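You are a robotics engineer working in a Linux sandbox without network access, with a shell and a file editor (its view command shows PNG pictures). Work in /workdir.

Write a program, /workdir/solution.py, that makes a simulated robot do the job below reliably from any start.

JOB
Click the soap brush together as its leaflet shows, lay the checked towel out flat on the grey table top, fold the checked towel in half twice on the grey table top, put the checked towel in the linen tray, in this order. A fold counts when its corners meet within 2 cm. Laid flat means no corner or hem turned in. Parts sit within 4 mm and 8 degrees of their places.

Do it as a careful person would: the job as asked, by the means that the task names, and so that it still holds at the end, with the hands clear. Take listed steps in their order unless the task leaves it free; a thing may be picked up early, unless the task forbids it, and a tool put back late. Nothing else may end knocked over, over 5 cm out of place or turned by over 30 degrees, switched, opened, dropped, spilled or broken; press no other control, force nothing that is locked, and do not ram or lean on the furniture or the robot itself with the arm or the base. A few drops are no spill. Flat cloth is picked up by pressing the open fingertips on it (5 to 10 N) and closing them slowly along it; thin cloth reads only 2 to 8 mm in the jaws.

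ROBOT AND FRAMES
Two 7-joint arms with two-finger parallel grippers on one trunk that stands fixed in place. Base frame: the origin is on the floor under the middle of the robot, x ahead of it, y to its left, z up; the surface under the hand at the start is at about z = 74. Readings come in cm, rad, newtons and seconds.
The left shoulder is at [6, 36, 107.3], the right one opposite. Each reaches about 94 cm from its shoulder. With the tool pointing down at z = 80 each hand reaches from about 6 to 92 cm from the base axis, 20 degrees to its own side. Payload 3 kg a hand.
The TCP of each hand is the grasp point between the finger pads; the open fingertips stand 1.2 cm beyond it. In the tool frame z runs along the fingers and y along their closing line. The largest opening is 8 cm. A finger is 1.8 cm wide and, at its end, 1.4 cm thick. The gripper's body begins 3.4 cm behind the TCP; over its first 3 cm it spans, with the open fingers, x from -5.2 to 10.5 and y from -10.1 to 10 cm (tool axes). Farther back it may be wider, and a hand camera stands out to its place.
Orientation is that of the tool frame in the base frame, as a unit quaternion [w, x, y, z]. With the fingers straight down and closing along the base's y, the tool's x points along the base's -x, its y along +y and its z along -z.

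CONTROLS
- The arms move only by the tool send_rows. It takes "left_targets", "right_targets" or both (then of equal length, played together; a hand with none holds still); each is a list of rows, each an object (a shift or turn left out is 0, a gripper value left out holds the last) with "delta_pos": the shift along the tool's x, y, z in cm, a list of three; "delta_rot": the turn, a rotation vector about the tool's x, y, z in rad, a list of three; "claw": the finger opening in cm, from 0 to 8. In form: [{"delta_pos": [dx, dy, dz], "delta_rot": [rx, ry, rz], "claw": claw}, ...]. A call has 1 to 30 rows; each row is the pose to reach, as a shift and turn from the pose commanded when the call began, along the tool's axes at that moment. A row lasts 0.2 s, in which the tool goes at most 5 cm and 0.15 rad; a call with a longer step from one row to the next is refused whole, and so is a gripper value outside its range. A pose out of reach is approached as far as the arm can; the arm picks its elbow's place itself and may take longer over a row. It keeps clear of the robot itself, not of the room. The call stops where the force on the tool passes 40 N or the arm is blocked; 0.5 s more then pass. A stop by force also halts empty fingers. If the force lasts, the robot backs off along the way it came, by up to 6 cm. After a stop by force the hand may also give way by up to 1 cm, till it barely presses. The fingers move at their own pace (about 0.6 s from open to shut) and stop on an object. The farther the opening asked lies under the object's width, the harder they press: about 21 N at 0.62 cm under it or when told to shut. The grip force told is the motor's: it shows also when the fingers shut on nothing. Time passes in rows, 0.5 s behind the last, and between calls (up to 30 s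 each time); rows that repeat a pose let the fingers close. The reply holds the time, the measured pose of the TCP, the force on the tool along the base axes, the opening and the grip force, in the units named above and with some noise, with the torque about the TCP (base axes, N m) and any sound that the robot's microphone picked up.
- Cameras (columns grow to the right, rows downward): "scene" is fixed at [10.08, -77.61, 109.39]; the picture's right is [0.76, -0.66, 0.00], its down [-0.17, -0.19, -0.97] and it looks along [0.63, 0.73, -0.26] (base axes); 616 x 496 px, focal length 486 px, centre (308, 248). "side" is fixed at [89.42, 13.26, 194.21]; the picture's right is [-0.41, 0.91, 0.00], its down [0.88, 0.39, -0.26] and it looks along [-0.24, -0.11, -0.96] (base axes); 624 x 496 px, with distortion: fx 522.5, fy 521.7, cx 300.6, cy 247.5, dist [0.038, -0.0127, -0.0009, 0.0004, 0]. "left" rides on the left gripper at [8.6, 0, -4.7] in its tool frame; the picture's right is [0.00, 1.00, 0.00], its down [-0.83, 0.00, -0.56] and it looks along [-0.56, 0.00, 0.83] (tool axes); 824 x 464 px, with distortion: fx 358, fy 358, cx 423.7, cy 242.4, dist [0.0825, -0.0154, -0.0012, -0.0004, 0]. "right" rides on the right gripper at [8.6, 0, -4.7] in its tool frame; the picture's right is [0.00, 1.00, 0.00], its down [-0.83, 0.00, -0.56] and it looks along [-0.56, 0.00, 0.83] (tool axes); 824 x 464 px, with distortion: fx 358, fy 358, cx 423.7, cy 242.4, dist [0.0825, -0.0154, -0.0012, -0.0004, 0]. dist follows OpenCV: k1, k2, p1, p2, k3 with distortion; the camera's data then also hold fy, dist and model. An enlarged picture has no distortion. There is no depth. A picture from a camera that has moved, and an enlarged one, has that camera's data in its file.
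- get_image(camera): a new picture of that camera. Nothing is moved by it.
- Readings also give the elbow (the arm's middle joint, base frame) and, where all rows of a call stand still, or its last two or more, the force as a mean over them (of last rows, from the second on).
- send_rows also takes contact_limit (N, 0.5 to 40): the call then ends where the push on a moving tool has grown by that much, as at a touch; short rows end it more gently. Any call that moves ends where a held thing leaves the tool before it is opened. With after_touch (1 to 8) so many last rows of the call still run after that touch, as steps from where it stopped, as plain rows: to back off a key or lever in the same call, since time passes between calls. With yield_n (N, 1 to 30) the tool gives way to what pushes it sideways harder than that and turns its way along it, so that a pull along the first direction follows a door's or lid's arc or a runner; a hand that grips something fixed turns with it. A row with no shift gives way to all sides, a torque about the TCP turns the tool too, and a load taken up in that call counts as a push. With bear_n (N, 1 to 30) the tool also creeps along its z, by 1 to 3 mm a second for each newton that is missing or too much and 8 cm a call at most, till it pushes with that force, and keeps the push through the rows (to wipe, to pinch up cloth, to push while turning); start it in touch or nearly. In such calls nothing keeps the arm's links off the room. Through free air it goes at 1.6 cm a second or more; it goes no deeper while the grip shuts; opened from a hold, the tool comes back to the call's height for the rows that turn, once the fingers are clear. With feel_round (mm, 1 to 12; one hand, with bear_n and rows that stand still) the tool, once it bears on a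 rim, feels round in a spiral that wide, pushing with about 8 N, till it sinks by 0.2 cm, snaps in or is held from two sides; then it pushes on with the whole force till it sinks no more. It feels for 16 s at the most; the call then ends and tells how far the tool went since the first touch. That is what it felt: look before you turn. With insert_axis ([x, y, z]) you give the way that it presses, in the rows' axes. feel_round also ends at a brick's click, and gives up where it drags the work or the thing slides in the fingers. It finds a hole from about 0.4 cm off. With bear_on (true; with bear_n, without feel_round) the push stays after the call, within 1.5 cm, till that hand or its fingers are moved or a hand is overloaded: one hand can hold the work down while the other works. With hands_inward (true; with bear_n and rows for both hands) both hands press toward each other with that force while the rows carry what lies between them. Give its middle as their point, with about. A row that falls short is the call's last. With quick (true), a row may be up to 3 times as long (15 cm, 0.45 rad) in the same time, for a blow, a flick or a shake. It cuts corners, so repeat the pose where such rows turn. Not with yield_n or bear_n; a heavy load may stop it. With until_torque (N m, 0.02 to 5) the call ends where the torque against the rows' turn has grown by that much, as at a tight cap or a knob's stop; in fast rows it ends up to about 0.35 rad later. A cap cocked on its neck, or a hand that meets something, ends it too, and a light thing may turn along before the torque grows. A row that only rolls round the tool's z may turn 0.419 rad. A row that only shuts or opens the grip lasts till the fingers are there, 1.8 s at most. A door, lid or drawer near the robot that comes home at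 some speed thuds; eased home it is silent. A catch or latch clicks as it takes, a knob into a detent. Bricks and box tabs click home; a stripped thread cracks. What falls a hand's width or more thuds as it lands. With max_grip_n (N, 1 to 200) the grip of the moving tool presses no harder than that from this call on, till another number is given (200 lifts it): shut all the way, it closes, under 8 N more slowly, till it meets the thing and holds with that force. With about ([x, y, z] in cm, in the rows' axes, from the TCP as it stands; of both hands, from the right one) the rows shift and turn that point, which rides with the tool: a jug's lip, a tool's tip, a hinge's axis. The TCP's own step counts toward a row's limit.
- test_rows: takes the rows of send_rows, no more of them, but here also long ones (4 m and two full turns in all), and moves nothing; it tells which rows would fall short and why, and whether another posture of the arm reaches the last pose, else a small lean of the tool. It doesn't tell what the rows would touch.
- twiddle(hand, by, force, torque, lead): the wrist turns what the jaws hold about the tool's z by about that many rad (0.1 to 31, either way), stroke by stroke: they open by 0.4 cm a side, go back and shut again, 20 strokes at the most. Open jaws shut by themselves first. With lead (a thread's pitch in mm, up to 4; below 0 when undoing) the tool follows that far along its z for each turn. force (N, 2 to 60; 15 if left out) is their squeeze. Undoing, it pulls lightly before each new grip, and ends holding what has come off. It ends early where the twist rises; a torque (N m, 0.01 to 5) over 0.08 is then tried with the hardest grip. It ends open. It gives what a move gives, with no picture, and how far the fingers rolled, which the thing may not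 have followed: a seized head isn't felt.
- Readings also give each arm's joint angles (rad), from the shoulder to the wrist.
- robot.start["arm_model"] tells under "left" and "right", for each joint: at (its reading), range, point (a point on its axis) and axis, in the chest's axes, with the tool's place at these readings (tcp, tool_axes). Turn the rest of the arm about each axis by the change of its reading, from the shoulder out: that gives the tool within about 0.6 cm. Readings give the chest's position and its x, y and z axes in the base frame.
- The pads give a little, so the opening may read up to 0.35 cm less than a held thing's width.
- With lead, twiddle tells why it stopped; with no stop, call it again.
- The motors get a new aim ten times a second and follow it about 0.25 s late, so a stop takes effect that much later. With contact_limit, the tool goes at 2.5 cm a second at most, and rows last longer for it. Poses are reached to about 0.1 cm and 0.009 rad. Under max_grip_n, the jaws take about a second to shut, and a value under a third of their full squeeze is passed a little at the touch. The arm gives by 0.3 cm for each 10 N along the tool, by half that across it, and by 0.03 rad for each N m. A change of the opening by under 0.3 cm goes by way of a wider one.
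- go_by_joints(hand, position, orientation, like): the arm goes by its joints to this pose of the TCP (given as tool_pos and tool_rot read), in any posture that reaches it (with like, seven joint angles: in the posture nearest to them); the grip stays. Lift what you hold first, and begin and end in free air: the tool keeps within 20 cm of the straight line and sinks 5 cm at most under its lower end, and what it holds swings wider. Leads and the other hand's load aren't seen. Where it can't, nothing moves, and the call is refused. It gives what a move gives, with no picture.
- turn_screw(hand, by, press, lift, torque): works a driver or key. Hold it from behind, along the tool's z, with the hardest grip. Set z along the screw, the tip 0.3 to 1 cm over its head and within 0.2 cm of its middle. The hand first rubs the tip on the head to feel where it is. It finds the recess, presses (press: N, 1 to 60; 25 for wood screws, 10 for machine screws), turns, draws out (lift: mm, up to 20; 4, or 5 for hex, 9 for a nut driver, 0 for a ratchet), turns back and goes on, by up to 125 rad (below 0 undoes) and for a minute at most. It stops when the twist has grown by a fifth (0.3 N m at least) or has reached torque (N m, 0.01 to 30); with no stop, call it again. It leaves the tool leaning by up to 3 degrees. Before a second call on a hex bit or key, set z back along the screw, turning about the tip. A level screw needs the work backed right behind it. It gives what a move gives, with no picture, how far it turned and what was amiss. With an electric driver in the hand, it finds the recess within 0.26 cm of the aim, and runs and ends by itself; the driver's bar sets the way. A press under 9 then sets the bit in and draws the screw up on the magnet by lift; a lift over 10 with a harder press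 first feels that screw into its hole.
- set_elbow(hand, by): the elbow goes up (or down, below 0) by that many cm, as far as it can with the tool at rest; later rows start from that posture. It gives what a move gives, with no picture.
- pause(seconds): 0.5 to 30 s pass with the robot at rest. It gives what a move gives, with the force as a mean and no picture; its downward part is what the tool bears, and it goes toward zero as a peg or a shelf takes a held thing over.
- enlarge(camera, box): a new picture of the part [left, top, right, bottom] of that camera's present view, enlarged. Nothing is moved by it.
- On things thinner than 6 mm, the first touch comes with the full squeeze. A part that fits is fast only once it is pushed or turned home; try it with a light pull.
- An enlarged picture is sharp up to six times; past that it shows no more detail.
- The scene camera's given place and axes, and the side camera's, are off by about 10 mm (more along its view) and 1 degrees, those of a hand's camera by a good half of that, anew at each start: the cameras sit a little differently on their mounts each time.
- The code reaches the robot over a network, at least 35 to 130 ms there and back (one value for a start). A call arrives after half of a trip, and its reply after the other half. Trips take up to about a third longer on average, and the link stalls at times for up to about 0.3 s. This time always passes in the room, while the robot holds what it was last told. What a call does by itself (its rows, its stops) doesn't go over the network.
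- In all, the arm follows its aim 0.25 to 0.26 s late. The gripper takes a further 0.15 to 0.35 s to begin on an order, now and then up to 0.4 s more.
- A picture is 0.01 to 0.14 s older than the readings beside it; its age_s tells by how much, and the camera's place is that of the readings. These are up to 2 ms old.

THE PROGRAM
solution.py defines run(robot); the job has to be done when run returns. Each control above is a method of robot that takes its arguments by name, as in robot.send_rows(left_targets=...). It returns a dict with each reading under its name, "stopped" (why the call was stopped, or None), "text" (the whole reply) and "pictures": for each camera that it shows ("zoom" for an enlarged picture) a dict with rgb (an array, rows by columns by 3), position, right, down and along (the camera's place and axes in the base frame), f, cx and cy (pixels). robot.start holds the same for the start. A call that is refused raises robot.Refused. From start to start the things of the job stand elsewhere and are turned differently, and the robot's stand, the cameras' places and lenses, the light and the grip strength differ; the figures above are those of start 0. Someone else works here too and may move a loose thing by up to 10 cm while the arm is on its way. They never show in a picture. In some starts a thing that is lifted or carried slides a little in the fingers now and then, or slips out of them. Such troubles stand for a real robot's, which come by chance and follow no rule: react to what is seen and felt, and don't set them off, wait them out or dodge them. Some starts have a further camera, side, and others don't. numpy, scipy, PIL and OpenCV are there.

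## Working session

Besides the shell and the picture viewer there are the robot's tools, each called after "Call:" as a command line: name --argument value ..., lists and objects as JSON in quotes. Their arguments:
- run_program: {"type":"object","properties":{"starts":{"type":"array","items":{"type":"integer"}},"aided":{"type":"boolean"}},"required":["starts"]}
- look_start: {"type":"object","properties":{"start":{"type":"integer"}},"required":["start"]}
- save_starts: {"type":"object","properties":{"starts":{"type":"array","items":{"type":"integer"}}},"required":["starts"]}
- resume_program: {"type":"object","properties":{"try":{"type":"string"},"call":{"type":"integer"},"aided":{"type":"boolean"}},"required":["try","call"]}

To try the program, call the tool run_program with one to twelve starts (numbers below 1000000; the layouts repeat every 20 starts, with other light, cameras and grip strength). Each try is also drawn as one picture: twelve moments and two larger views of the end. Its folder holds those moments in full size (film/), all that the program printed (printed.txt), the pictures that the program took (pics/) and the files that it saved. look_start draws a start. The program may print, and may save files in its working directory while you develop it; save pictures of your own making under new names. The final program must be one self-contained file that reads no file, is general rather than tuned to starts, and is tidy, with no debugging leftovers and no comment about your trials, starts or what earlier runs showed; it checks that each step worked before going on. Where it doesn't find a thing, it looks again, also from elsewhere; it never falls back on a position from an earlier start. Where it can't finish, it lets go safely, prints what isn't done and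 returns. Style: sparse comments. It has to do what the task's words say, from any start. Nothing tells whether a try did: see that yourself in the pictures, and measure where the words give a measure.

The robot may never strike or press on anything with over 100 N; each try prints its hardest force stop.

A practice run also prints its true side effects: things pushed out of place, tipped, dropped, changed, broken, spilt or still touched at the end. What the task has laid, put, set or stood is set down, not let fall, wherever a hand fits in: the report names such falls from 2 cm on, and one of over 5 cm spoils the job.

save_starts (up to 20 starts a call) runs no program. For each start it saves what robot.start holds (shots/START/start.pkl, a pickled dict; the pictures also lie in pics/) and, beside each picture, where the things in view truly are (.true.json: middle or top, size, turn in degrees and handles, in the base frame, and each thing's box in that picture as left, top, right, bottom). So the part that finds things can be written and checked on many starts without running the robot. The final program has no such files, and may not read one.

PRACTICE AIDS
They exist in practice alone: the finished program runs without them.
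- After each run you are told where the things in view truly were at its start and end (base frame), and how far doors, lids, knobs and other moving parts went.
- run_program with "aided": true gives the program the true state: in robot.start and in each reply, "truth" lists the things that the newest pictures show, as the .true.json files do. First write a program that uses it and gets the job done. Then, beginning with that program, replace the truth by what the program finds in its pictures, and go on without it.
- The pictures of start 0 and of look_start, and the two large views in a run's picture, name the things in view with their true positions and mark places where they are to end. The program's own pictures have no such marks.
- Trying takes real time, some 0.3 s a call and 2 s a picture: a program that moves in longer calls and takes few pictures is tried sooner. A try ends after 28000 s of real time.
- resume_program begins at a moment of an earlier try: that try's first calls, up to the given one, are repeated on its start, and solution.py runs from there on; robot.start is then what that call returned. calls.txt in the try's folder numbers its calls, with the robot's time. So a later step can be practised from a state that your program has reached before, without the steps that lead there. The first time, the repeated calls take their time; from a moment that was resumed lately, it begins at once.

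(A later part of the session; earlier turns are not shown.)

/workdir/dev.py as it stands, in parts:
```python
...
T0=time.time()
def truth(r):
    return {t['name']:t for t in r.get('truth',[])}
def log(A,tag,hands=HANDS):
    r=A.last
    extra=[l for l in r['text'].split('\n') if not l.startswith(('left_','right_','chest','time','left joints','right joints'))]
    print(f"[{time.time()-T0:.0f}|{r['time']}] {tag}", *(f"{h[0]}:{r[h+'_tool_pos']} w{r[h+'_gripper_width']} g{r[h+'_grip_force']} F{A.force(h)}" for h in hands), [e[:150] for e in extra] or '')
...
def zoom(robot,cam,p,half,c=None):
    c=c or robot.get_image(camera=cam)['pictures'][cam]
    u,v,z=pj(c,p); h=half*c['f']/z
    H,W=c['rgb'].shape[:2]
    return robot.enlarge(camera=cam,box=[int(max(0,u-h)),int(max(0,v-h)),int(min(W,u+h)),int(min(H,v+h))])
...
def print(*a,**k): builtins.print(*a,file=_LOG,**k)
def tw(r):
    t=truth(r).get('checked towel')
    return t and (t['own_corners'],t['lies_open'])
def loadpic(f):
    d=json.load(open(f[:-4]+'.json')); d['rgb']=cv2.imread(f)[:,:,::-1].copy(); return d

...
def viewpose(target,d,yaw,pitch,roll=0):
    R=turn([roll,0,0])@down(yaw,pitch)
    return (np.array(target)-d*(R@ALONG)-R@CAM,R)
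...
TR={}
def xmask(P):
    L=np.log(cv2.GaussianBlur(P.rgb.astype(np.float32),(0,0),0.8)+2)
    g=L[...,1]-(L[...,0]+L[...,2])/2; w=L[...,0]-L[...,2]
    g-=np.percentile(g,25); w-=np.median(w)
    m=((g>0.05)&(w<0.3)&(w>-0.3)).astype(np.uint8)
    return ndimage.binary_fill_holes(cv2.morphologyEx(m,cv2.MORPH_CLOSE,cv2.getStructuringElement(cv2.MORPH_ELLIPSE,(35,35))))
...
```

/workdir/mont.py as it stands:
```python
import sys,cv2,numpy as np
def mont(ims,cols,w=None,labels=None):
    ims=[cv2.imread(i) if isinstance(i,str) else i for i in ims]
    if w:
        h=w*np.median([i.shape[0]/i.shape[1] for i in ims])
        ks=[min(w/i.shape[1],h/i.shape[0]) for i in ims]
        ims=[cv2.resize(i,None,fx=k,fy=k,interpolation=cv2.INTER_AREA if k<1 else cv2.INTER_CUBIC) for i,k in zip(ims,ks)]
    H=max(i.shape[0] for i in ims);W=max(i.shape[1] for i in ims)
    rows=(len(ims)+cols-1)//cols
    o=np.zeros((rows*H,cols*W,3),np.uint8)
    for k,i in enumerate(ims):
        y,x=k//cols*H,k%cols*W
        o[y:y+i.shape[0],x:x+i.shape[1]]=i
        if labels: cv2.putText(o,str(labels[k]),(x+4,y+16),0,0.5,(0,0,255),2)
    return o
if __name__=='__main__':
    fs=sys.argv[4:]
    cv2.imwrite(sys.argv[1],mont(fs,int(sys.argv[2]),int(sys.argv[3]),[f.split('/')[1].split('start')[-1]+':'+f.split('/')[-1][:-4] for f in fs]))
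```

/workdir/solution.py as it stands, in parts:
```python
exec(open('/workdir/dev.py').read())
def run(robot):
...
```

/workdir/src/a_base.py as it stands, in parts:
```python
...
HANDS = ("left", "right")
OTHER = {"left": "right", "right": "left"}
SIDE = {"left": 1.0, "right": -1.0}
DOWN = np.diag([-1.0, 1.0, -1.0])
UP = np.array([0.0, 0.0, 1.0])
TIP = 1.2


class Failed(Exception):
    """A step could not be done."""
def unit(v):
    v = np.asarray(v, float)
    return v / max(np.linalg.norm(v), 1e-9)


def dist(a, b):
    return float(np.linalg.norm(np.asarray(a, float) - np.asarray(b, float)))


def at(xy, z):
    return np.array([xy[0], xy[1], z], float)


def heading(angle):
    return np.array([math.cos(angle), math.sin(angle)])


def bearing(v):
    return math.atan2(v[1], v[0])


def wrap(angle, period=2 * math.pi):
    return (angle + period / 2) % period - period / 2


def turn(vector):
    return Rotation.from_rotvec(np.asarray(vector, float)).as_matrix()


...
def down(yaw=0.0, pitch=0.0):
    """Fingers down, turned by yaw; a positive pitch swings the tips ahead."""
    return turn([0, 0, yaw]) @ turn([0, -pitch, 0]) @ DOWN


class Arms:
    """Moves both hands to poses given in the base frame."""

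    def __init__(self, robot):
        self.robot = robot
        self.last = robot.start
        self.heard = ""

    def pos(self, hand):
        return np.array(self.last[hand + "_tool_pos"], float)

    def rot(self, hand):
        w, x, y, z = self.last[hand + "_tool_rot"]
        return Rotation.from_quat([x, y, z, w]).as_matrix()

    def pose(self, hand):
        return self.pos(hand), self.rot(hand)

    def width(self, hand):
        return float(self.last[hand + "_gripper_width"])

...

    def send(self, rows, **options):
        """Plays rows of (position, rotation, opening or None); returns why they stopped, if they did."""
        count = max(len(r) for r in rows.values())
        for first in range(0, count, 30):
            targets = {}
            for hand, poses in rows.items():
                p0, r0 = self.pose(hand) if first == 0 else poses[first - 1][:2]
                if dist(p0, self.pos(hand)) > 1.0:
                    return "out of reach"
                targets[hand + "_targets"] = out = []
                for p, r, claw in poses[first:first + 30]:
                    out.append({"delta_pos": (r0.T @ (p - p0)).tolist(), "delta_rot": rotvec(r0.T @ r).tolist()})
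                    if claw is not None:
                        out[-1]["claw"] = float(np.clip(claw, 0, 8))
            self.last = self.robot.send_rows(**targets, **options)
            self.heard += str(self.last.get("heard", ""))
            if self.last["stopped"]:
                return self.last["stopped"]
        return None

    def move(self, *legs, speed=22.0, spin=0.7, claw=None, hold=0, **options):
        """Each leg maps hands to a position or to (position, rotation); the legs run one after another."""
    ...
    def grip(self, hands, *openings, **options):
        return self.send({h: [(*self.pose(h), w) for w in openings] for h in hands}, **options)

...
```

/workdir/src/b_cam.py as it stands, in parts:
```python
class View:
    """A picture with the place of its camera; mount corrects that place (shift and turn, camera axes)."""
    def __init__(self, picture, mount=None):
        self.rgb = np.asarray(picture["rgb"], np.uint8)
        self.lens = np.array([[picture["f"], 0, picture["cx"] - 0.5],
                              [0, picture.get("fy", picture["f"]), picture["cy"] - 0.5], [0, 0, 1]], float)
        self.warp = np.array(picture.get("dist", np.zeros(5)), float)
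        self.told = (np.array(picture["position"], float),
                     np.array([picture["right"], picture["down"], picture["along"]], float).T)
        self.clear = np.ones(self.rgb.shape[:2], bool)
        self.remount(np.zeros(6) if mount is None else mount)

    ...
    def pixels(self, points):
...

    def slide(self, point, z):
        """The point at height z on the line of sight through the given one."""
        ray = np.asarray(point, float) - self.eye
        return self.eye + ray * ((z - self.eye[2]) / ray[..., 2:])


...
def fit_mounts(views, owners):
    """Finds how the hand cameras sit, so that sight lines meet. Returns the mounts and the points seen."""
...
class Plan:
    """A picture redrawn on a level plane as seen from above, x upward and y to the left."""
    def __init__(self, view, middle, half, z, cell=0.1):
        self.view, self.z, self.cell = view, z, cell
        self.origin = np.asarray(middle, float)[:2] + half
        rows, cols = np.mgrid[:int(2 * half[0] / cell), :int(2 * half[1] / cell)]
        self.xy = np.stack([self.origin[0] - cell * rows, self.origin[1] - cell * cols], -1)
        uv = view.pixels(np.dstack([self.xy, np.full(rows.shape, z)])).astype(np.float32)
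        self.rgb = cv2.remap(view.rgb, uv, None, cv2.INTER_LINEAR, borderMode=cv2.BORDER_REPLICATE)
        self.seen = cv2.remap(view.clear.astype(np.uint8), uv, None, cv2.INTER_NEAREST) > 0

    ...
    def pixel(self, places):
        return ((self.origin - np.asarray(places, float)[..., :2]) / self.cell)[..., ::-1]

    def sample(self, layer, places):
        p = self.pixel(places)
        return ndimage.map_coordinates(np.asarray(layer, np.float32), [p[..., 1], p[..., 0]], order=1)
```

View /workdir/v/a.jpg

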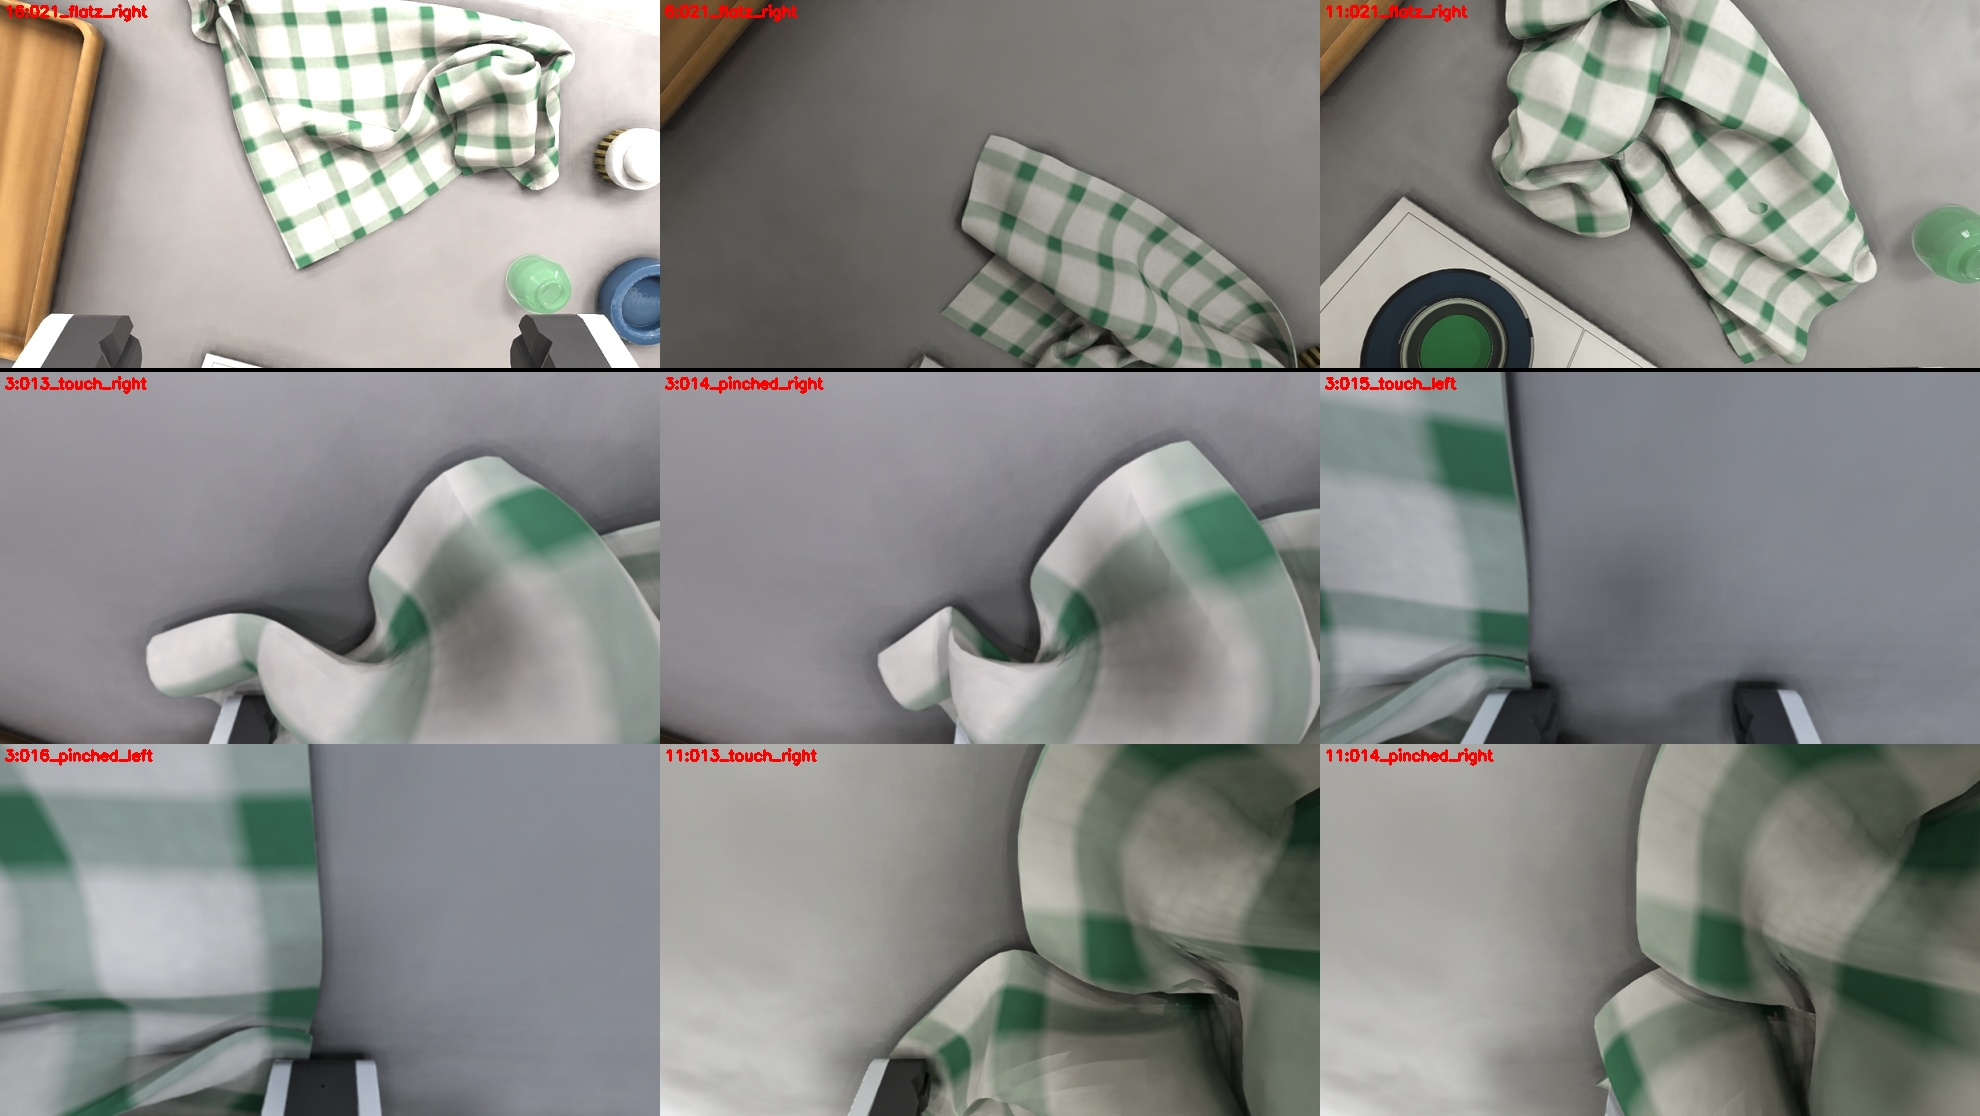

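```bash
cd /workdir; python3 - <<'E'
s=open('src/a_base.py').read()
s=s.replace('''class Arms:
''','''class Arms:
''',1)
s=s.replace('''        self.heard = ""
''','''        self.heard = ""
        chest = np.array(robot.start["chest position"], float)
        self.shoulder = {h: chest + robot.start["arm_model"][h]["point"][0] for h in HANDS}
''',1)
s=s.replace('''    def send(self''','''    def slack(self, hand, position, rotation):
        """How far the arm is from being stretched at this pose."""
        arm = np.asarray(position, float) - WRIST_BACK * rotation[:, 2] - self.shoulder[hand]
        along = arm @ rotation[:, 2]
        return ARM_LENGTH - math.hypot(along, math.sqrt(arm @ arm - along ** 2) - WRIST_OFFSET)

    def leaned(self, hand, position, rotation, spare=2.0):
        """The pose with the tool leaned outward just enough to reach it."""
        axis = unit(np.cross(np.asarray(position, float) - self.shoulder[hand], UP))
        for lean in np.arange(0, 1.1, 0.03):
            tilted = turn(lean * axis) @ rotation
            if self.slack(hand, position, tilted) > spare:
                break
        return np.asarray(position, float), tilted

    def send(self''',1)
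s=s.replace("TIP = 1.2\n","TIP = 1.2\nARM_LENGTH, WRIST_OFFSET, WRIST_BACK = 71.9, 8.8, 20.7\nCAMERA = np.array([8.6, 0.0, -4.7])\n")
s=s.replace('''def wrap(''','''def left_of(v):
    return np.array([-v[1], v[0]])


def box_corners(xs, ys, zs):
    return np.array(list(itertools.product(xs, ys, zs)), float)


def wrap(''',1)
open('src/a_base.py','w').write(s)
s=open('src/b_cam.py').read()
s=s.replace('''    def slide(self''','''    def hide(self, points):
        """Marks the outline of a convex body as not to be looked at."""
        if ((points - self.eye) @ self.axes[:, 2]).min() > 0.5:
            cv2.fillConvexPoly(self.clear, cv2.convexHull(self.pixels(points).astype(np.int32)), 0)

    def slide(self''').replace("np.ones(self.rgb.shape[:2], bool)","np.ones(self.rgb.shape[:2], np.uint8)").replace("view.clear.astype(np.uint8)","view.clear")
s+='''

def disc(radius):
    size = 2 * int(round(radius)) + 1
    return cv2.getStructuringElement(cv2.MORPH_ELLIPSE, (size, size))


def clearance(mask):
    """Each pixel's distance from the mask."""
    return cv2.distanceTransform((~mask).astype(np.uint8), cv2.DIST_L2, 5)


def closed(mask, radius):
    return clearance(clearance(mask) > radius) > radius


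def opened(mask, radius):
    return cv2.morphologyEx(mask.astype(np.uint8), cv2.MORPH_OPEN, disc(radius)) > 0


def blobs(mask, least=1):
    """The connected pieces of a mask, largest first."""
    count, labels, stats, _ = cv2.connectedComponentsWithStats(mask.astype(np.uint8))
    order = sorted(range(1, count), key=lambda k: -stats[k, cv2.CC_STAT_AREA])
    return [labels == k for k in order[:25] if stats[k, cv2.CC_STAT_AREA] >= least]


def blur(layer, sigma):
    return cv2.GaussianBlur(np.asarray(layer, np.float32), (0, 0), sigma)


def tones(rgb, sigma=0.8):
    """Brightness, greenness and warmth on a log scale, on which shading changes only the first."""
    r, g, b = np.moveaxis(np.log(blur(rgb, sigma) + 3), -1, 0)
    return (r + g + b) / 3, g - (r + b) / 2, r - b


def spread_over(layer, known, sigma):
    """A smooth continuation of a layer from where it is known."""
    small = [cv2.resize(np.float32(a), None, fx=0.125, fy=0.125, interpolation=cv2.INTER_AREA)
             for a in (layer * known, known)]
    level = float(np.median(layer[known])) if known.any() else float(np.median(layer))
    field = (blur(small[0], sigma / 8) + 1e-3 * level) / (blur(small[1], sigma / 8) + 1e-3)
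    return cv2.resize(field, layer.shape[::-1])


class Eyes:
    """Takes pictures with the hand cameras."""

    SIGHT = unit([-0.44, 0.0, 0.90])

    def __init__(self, robot, arms):
        self.robot, self.arms = robot, arms
        self.mounts = {h: np.zeros(6) for h in HANDS}
        self.first = {h: (robot.start["pictures"][h], *arms.pose(h)) for h in HANDS}

    def pose_for(self, hand, target, distance, yaw=0.0, pitch=-0.45):
        """A pose from which the target is seen clear of the fingers, from as steep as the arm allows."""
        for lean in np.arange(pitch, 0.9, 0.05):
            rotation = down(yaw, lean)
            position = np.asarray(target, float) - rotation @ (CAMERA + distance * self.SIGHT)
            if self.arms.slack(hand, position, rotation) > 3.0:
                break
        return position, rotation

    def look(self, hand, points=None):
        """A view from this hand, enlarged to the given points if there are any."""
        position, rotation = self.arms.pose(hand)
        if points is None:
            picture = self.robot.get_image(camera=hand)["pictures"][hand]
        else:
            picture, p0, r0 = self.first[hand]
            uv = View(picture, self.mounts[hand]).pixels((points - position) @ rotation @ r0.T + p0)
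            size = np.array(picture["rgb"].shape[1::-1])
            low = np.clip(uv.min(0), 0, size - 80)
            high = np.clip(uv.max(0), low + 80, size)
            picture = self.robot.enlarge(camera=hand, box=[int(v) for v in (*low, *high)])["pictures"]["zoom"]
        view = View(picture, self.mounts[hand])
        for side in (-1, 1):
            inner = self.arms.width(hand) / 2 - 0.2
            finger = np.vstack([box_corners((-1.1, 1.1), (inner, inner + 1.9), (-0.5, TIP + 0.1)),
                                box_corners((-1.3, 1.3), (inner, inner + 3.6), (-3.4,))])
            view.hide(finger * [1, side, 1] @ rotation.T + position)
        position, rotation = self.arms.pose(OTHER[hand])
        view.hide(box_corners((-5, 5), (-10.5, 10.5), (-12, -3)) @ rotation.T + position)
        return view
'''
open('src/b_cam.py','w').write(s)
E
cat > src/e_cloth.py <<'E'


LONG, SHORT = 40.0, 30.0


class Corner:
    """A convex point of the towel's outline."""

    def __init__(self, place, inward, flaw):
        self.place, self.inward, self.flaw = place, inward, flaw


def cloth_layers(rgb, seen, cell):
    """The greenness of a picture and the mask of the checked cloth in it."""
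    light, green, warm = tones(rgb)
    if not seen.any():
        return green, seen
    plain = seen & (np.abs(warm - np.median(warm[seen & (np.abs(warm) < 0.45)])) < 0.15)
    green = green - np.percentile(green[plain], 20)
    warm = warm - np.median(warm[plain])
    stripes = opened(seen & (green > 0.045) & (warm < 0.2) & (warm > -0.15 - 1.5 * green), 1)
    away = clearance(stripes) * cell
    table = plain & (away > 3.0)
    white = plain & (away < 3.0) & (light - spread_over(light, table, 4 / cell) > 0.1)
    pieces = blobs(closed(stripes | opened(white, 1), 1.5 / cell))
    if not pieces:
        return green, np.zeros_like(seen)
    return green, ndimage.binary_fill_holes(max(pieces, key=lambda m: (m & stripes).sum()))


class Cloth:
    """The towel as it shows in a plan of the table."""

    def __init__(self, plan):
        self.plan = plan
        self.green, self.mask = cloth_layers(plan.rgb, plan.seen, plan.cell)
        self.area = self.mask.sum() * plan.cell ** 2
        self.outline = np.zeros((0, 2))
        if self.area > 20:
            contours, _ = cv2.findContours(self.mask.astype(np.uint8), cv2.RETR_EXTERNAL, cv2.CHAIN_APPROX_NONE)
            ring = ndimage.gaussian_filter1d(plan.place(max(contours, key=len)[:, 0]), 1.5, axis=0, mode="wrap")
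            run = np.concatenate([[0], np.cumsum(np.linalg.norm(np.diff(ring, axis=0), axis=1))])
            self.outline = np.column_stack([np.interp(np.arange(0, run[-1], 0.1), run, c) for c in ring.T])
            self.middle = plan.xy[self.mask].mean(0)

    def corners(self):
        """The outline's points; the flaw tells how far each is from a square corner with straight sides."""
        ring = self.outline
        if len(ring) < 150:
            return []
        sides = {n: [np.arctan2(*(np.roll(ring, s * n, 0) - ring).T[::-1]) for s in (1, -1)] for n in (12, 25, 45)}
        angle = {n: (a - b) % (2 * math.pi) for n, (a, b) in sides.items()}
        hidden = self.plan.sample(clearance(~np.pad(self.plan.seen[1:-1, 1:-1], 1)), ring) * self.plan.cell < 1.0
        found = []
        for i in np.flatnonzero((angle[25] == ndimage.minimum_filter1d(angle[25], 35, mode="wrap"))
                                & (angle[25] < 2.5) & ~hidden):
            bent = sum(abs(wrap(sides[12][k][i] - sides[45][k][i])) for k in (0, 1))
            found.append(Corner(ring[i], heading(sides[45][1][i] + angle[45][i] / 2),
                                abs(angle[25][i] - 1.65) + 0.7 * bent))
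        return found
E
cat > src/f_towel.py <<'E'


class Lost(Exception):
    """The towel is not, or no longer, held as planned."""


class Towel:
    """Lays the towel out, folds it and puts it in the tray."""

    def __init__(self, arms, eyes, site):
        self.arms, self.eyes, self.site = arms, eyes, site
        self.twist = {}

    def spot(self, ahead, left):
        """A place given from the middle of the room chosen for the towel."""
        axis = heading(self.site.room_angle)
        return self.site.room + ahead * axis + left * left_of(axis)

    def see(self, hand, middle, half, z=0.2):
        z += self.site.z
        view = self.eyes.look(hand, at(middle, z) + box_corners((-half[0], half[0]), (-half[1], half[1]), (0,)))
        for body in self.site.bodies():
            view.hide(body)
        plan = Plan(view, middle, half, z)
        plan.seen &= self.site.on_table(plan.xy)
        return Cloth(plan)

    def lookout(self, hand, middle, distance=46):
        return self.eyes.pose_for(hand, at(middle, self.site.z), distance)

    def aside(self, hand):
        return self.arms.leaned(hand, at(self.spot(-8, SIDE[hand] * 36), self.site.z + 32), down())

    def holding(self, hand, place, height, inward):
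        """The pose in which a hand holds its pinch so that the cloth leaves it at the given bearing."""
        yaw = self.site.room_angle + inward + self.twist[hand]
        return self.arms.leaned(hand, at(place, self.site.z + TIP + height), down(yaw))

    def carry(self, *legs, **options):
        stopped = self.arms.move(*legs, **options)
        if any(self.arms.width(h) < 0.08 for h in self.twist) or (stopped and "contact_limit" not in options):
            raise Lost(stopped)
        return stopped

    def pinch(self, grips, opening=5.0, press=8.0):
        """Pinches up the cloth; grips maps hands to (place, direction into the cloth, its bearing later on)."""
        arms, z = self.arms, self.site.z + TIP
        poses, twist = {}, {}
        for hand, (place, inward, later) in grips.items():
            twist[hand] = min((-math.pi / 2, math.pi / 2), key=lambda t: sum(
                wrap(b + t + SIDE[hand] * 0.7) ** 2 for b in (bearing(inward), later)))
            poses[hand] = arms.leaned(hand, at(place, z), down(bearing(inward) + twist[hand]), 0.4)
        arms.move({h: arms.leaned(h, p + 9 * UP, r, 0.4) for h, (p, r) in poses.items()},
                  {h: (p + 1.6 * UP, r) for h, (p, r) in poses.items()}, claw=dict.fromkeys(grips, opening))
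        arms.move({h: (p + 0.5 * UP, r) for h, (p, r) in poses.items()}, contact_limit=4)
        self.shut(grips, opening, press)
        self.twist.update(twist)
        return all(arms.width(h) > 0.1 for h in grips)

    def shut(self, hands, opening, press):
        self.arms.grip(hands, opening, opening, 0, 0, bear_n=press, max_grip_n=25)

    def release(self, hands, opening=4.0):
        self.arms.grip(hands, opening)
        for hand in hands:
            self.twist.pop(hand, None)

    def hang_length(self):
        """How far the towel hangs below the right hand, seen from the side by the left one."""
        view = self.eyes.look("left")
        for body in self.site.bodies():
            view.hide(body)
        top = self.arms.pos("right") + TIP * self.arms.rot("right")[:, 2]
        across = unit(np.cross(top - view.eye, UP))
        drop, aside = np.mgrid[15:56:0.15, -15:15:0.15]
        uv = view.pixels(top - drop[..., None] * UP + aside[..., None] * across).astype(np.float32)
        seen = cv2.remap(view.clear, uv, None, cv2.INTER_NEAREST) > 0
        _, green, warm = tones(cv2.remap(view.rgb, uv, None, cv2.INTER_LINEAR))
        stripes = opened(seen & (green - np.percentile(green[seen], 25) > 0.05)
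                         & (warm - np.median(warm[seen]) < 0.2), 1)
        pieces = blobs(closed(stripes, 12), 800)
        return drop[pieces[0]].max() + 1.0 if pieces else 25.0

    def trail(self):
        """Lets the towel hang from the right hand and draws its lowest corner out on the table."""
        arms = self.arms
        start = self.spot(-2, 13)
        watch = (at(start + [-8, 36], self.site.z + 30), down(-1.35, 0.75))
        self.carry({"right": arms.leaned("right", arms.pos("right") + 15 * UP, arms.rot("right"))},
                   {"right": self.holding("right", start, 53, math.pi / 2), "left": watch}, hold=2)
        length = self.hang_length()
        by_corner = length > 44
        path = [(0, length + 1), (9, length - 4), (24, length - 16), (38, length - 27) if by_corner else (30, 4)]
        legs = [{"right": self.holding("right", self.spot(-2, 13 - run), height, math.pi / 2)} for run, height in path]
        legs[-1]["left"] = self.lookout("left", self.spot(-2, 10), 40)
        self.carry(*legs, speed=18)
        cloth = self.see("left", self.spot(-2, 4), (17, 22))
        out = left_of(heading(self.site.room_angle))
        tail = max(cloth.corners(), key=lambda c: c.place @ out - 4 * c.flaw, default=None)
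        if tail is None:
            raise Lost("no corner trails on the table")
        return tail, by_corner

    def stretch(self, most):
        """Draws the hands apart until the cloth between them is taut; returns their distance."""
        arms = self.arms
        gap = arms.pos("left") - arms.pos("right")
        step = unit(gap) * (most - np.linalg.norm(gap)) / 2
        self.carry({h: arms.pos(h) + SIDE[h] * step for h in HANDS}, contact_limit=2.0)
        return dist(*(arms.pos(h) + TIP * arms.rot(h)[:, 2] for h in HANDS))

    def both(self, ahead, span, height, slant=0.0):
        """Poses for both hands abreast; the slant turns their pinches toward the cloth that trails ahead."""
        return {h: self.holding(h, self.spot(ahead, SIDE[h] * span / 2), height, -SIDE[h] * (math.pi / 2 - slant))
                for h in HANDS}

    def rise(self, hands, by):
        return {h: self.arms.leaned(h, self.arms.pos(h) + by * UP, self.arms.rot(h), 0.4) for h in hands}

    def open_diagonal(self):
        """With opposite corners in hand, draws the other two out on the table and frees the right hand."""
        self.carry(self.rise(["left"], 8), self.both(8, 38, 28))
        span = self.stretch(48) - 1.0
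        self.carry(self.both(11, span, 26), self.both(4, span, 21), self.both(-13, span, 4), speed=18)
        self.release(["right"])
        self.carry(self.rise(["right"], 10), {"right": self.lookout("right", self.spot(2, -6), 42)})
        cloth = self.see("right", self.spot(0, 0), (19, 27))
        goal = self.spot(10, -7)
        tip = min(cloth.corners(), key=lambda c: dist(c.place, goal) + 6 * c.flaw, default=None)
        if tip is None:
            raise Lost("no third corner shows")
        return tip

    def lay(self, way):
        """Lifts the towel by two neighbouring corners and lays it out, moving ahead (1) or back (-1)."""
        slant = -way * math.pi / 4
        self.carry(self.rise(HANDS, 10), self.both(-way * 4, 27, 30, slant), self.both(-way * 13, 31, 32, slant))
        span = self.stretch(40) - 0.8
        path = [(-18, 30), (-11, 25), (0, 14), (9, 4.5), (12, 2.0)]
        self.carry(*(self.both(way * ahead, span, height, slant) for ahead, height in path), speed=16)
        self.release(HANDS, 5.0)
        self.arms.move(self.rise(HANDS, 10), {"left": self.aside("left"), "right": self.lookout("right", self.spot(0, 0))},
                       claw={"right": 8})
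        return self.see("right", self.spot(0, 0), (21, 28))
E
python3 - <<'E'
s=open('/workdir/dev.py').read()
s=s[:s.index('def xmask')]+'''
class Spy:
    """wraps robot: logs every call, saves pictures with truth"""
    def __init__(s,robot): s.r=robot; s.start=robot.start; s.Refused=robot.Refused; s.last=robot.start; s.n=0; TR.update(truth(robot.start))
    def __getattr__(s,name):
        f=getattr(s.r,name)
        def call(**k):
            import inspect
            s.n+=1; r=f(**k); TR.update(truth(r))
            who=[fr.function for fr in inspect.stack(0)[1:7] if fr.function not in('send','move','go','grip','carry','look','run','<module>','_run_code','_run_module_as_main','wrapped')][:2]
            if 'left_tool_pos' in r:
                s.last=r
                hs=[h for h in HANDS if h+'_targets' in k] or HANDS
                extra=[l[:110] for l in r['text'].split('\\n') if not l.startswith(('left_','right_','chest','time','left joints','right joints'))]
                extra=['touch' if 'as much as was asked' in e else e for e in extra]
                print(f"{s.n} [{time.time()-T0:.0f}|{r['time']}] {'<'.join(who)}", *(f"{h[0]}:{np.round(r[h+'_tool_pos'],1).tolist()} w{r[h+'_gripper_width']} g{r[h+'_grip_force']:.0f} F{np.round(r[h+'_contact_force']).astype(int).tolist()}".replace(', ',',') for h in hs), *extra)
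            for cam,p in r.get('pictures',{}).items():
                os.makedirs('d',exist_ok=True); n=f"d/{s.n:03d}_{who[-1] if who else 'run'}_{k['camera']}"
                cv2.imwrite(n+'.png',p['rgb'][:,:,::-1])
                d={a:(v.tolist() if hasattr(v,'tolist') else v) for a,v in p.items() if a!='rgb'}
                d['last']={a:v for a,v in s.last.items() if a.startswith(('left_','right_'))}; d['truth']=r.get('truth')
                json.dump(d,open(n+'.json','w')); CUR[0]=n
                if tw(r) and 'towel' in SHOW: print(s.n,'   truth',tw(r))
            return r
        return call
CUR=['d/000']; SHOW={'towel'}
def drawcloth(c):
    im=c.plan.rgb[:,:,::-1].copy(); im[~c.plan.seen]//=2
    for p in c.plan.pixel(c.outline[::4]): cv2.circle(im,tuple(np.int32(p).tolist()),0,(255,0,255),-1)
    for k in c.corners():
        a,b=(tuple(np.int32(c.plan.pixel(p)).tolist()) for p in (k.place,k.place+3*k.inward))
        cv2.line(im,a,b,(0,0,255),1); cv2.putText(im,f'{k.flaw:.1f}',a,0,0.5,(255,0,0),2)
    return im
def hook():
    ci=Cloth.__init__
    def wrapped(self,plan,*a,**k):
        ci(self,plan,*a,**k); im=drawcloth(self)
        if 'checked towel' in TR:
            for i,p in enumerate(TR['checked towel']['own_corners']):
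                q=tuple(np.int32(plan.pixel(plan.view.slide(p,plan.z))).tolist()); cv2.circle(im,q,5,(0,255,255),1); cv2.putText(im,str(i),(q[0]-16,q[1]+14),0,0.5,(0,255,255),2)
        cv2.imwrite(CUR[0]+'_plan.jpg',im)
        np.savez_compressed(CUR[0]+'_plan.npz',rgb=plan.rgb,seen=plan.seen,origin=plan.origin,cell=plan.cell,z=plan.z,eye=plan.view.eye)
    Cloth.__init__=wrapped
class TrueSite:
    def __init__(s):
        s.z=74.0; s.tb=np.array(TR['grey table top']['top'][:2]); t=TR['linen tray']
        s.room=np.array([s.tb[0]-30.75+18.5,t.get('top',t.get('centre'))[1]+12.5+22]); s.room_angle=0.0
    def on_table(s,xy): return (np.abs(xy-s.tb)<[30.5,47.7]).all(-1)
    def bodies(s):
        out=[]
        for n,t in TR.items():
            if n in('brush dish','bristle head','soap chamber','push top'):
                r=t['size'][0]/2+0.7; out.append(np.array([[t['centre'][0]+r*math.cos(a),t['centre'][1]+r*math.sin(a),z] for a in np.arange(0,6.28,0.5) for z in t['foot_top_z']]))
            if n=='soap brush leaflet':
                out.append(np.array([[x,y,z] for y in(-22,22) for x,z in((-10.5,0),(10,0),(4,27))])@turn([0,0,math.radians(t['yaw']+90)]).T+at(t['centre'],74))
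        return out
def xcal(A,E):
    V=[E.look(h) for h in HANDS]
    A.move({h:at(A.pos(h),108) for h in HANDS})
    for x,y,d,yaw,pitch,roll in [(78,12,60,0.3,0.3,0),(68,0,50,0.9,0.0,0.15),(64,0,50,-0.3,-0.45,0.55),(58,18,50,-0.6,-0.8,0.15),(64,22,62,0,-0.45,0)]:
        A.move({h:viewpose([x,SIDE[h]*y,74],d,-SIDE[h]*yaw,pitch,-SIDE[h]*roll) for h in HANDS},hold=1)
        V+=[E.look(h) for h in HANDS]
    E.mounts,P=fit_mounts(V,HANDS*6); print('mounts',{h:m.tolist() for h,m in E.mounts.items()})
def sidepic(robot,p,half=28):
    return zoom(robot,'scene',p,half,robot.start['pictures'].get('scene'))
'''
open('/workdir/dev.py','w').write(s)
E
cat > t1.py <<'E'
exec(open('/workdir/dev.py').read())
from mont import mont
out=[];o2=[]
for R in sorted(glob.glob('runs/007*')):
    sel=sorted(glob.glob(R+'/d/*cal*.png'))
    V=[View(loadpic(f)) for f in sel]; own=['left' if 'left' in f else 'right' for f in sel]
    m,P=fit_mounts(V,own)
    print(R,len(P),*(f"{m[h][:3]} {np.degrees(m[h][3:])}" for h in HANDS))
    for v,h,f in zip(V[:2],own,sel):
        p=np.array(loadpic(f)['last'][h+'_tool_pos'])
        Y,Z=np.meshgrid(np.r_[np.arange(-6,-3,0.02),np.arange(3,6,0.02)],np.arange(2,-0.3,-0.02))
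        W=np.stack([0*Y+0.9,Y,Z],-1)@DOWN.T+p
        im=cv2.remap(v.rgb[:,:,::-1],v.pixels(W).astype(np.float32),None,cv2.INTER_LINEAR)
        im[:,[50,250]]=(0,0,255); im[50]=(0,0,255); o2.append(im)
    d=loadpic(glob.glob(R+'/d/*flat_*.png')[0]); c=[t for t in d['truth'] if t['name']=='checked towel'][0]['centre']
    t=time.time(); C=Cloth(Plan(View(d,m['right']),c,(20,24),74.2)); out.append(drawcloth(C)); print(time.time()-t)
cv2.imwrite('v/a.jpg',np.vstack([mont(out,3),np.pad(mont(o2,4),((0,0),(0,240),(0,0)))]))
E
python3 t1.py
```

```text
runs/007_start11 1982 [ 0.55 -0.22  0.14] [-0.29 -0.32  0.2 ] [-0.24 -0.23  0.63] [ 0.58 -0.32  0.42]
0.03500032424926758
runs/007_start16 1837 [-0.04  0.42 -0.47] [ 0.23 -0.82  0.43] [0.07 0.62 0.34] [-0.22 -0.06 -0.02]
0.031179189682006836
runs/007_start23 2232 [-0.5   0.15  0.77] [-0.19 -0.49  0.21] [ 0.24 -0.19  0.01] [-0.04  0.24 -0.1 ]
0.03379487991333008
runs/007_start3 1973 [ 0.45 -0.02  1.49] [-0.16 -0.39  0.  ] [-0.37 -0.92 -0.08] [-0.13 -0.03  0.4 ]
0.02876734733581543
runs/007_start36 2229 [ 0.2  -0.1   1.55] [-0.36 -0.25  0.43] [-0.06 -0.18 -0.25] [ 0.39  0.41 -0.58]
0.028448820114135742
runs/007_start6 1956 [-0.5   0.39  1.11] [ 0.02 -0.13  0.43] [-0.19 -0.33  1.1 ] [ 0.1  -0.35 -0.13]
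0.034424543380737305
```

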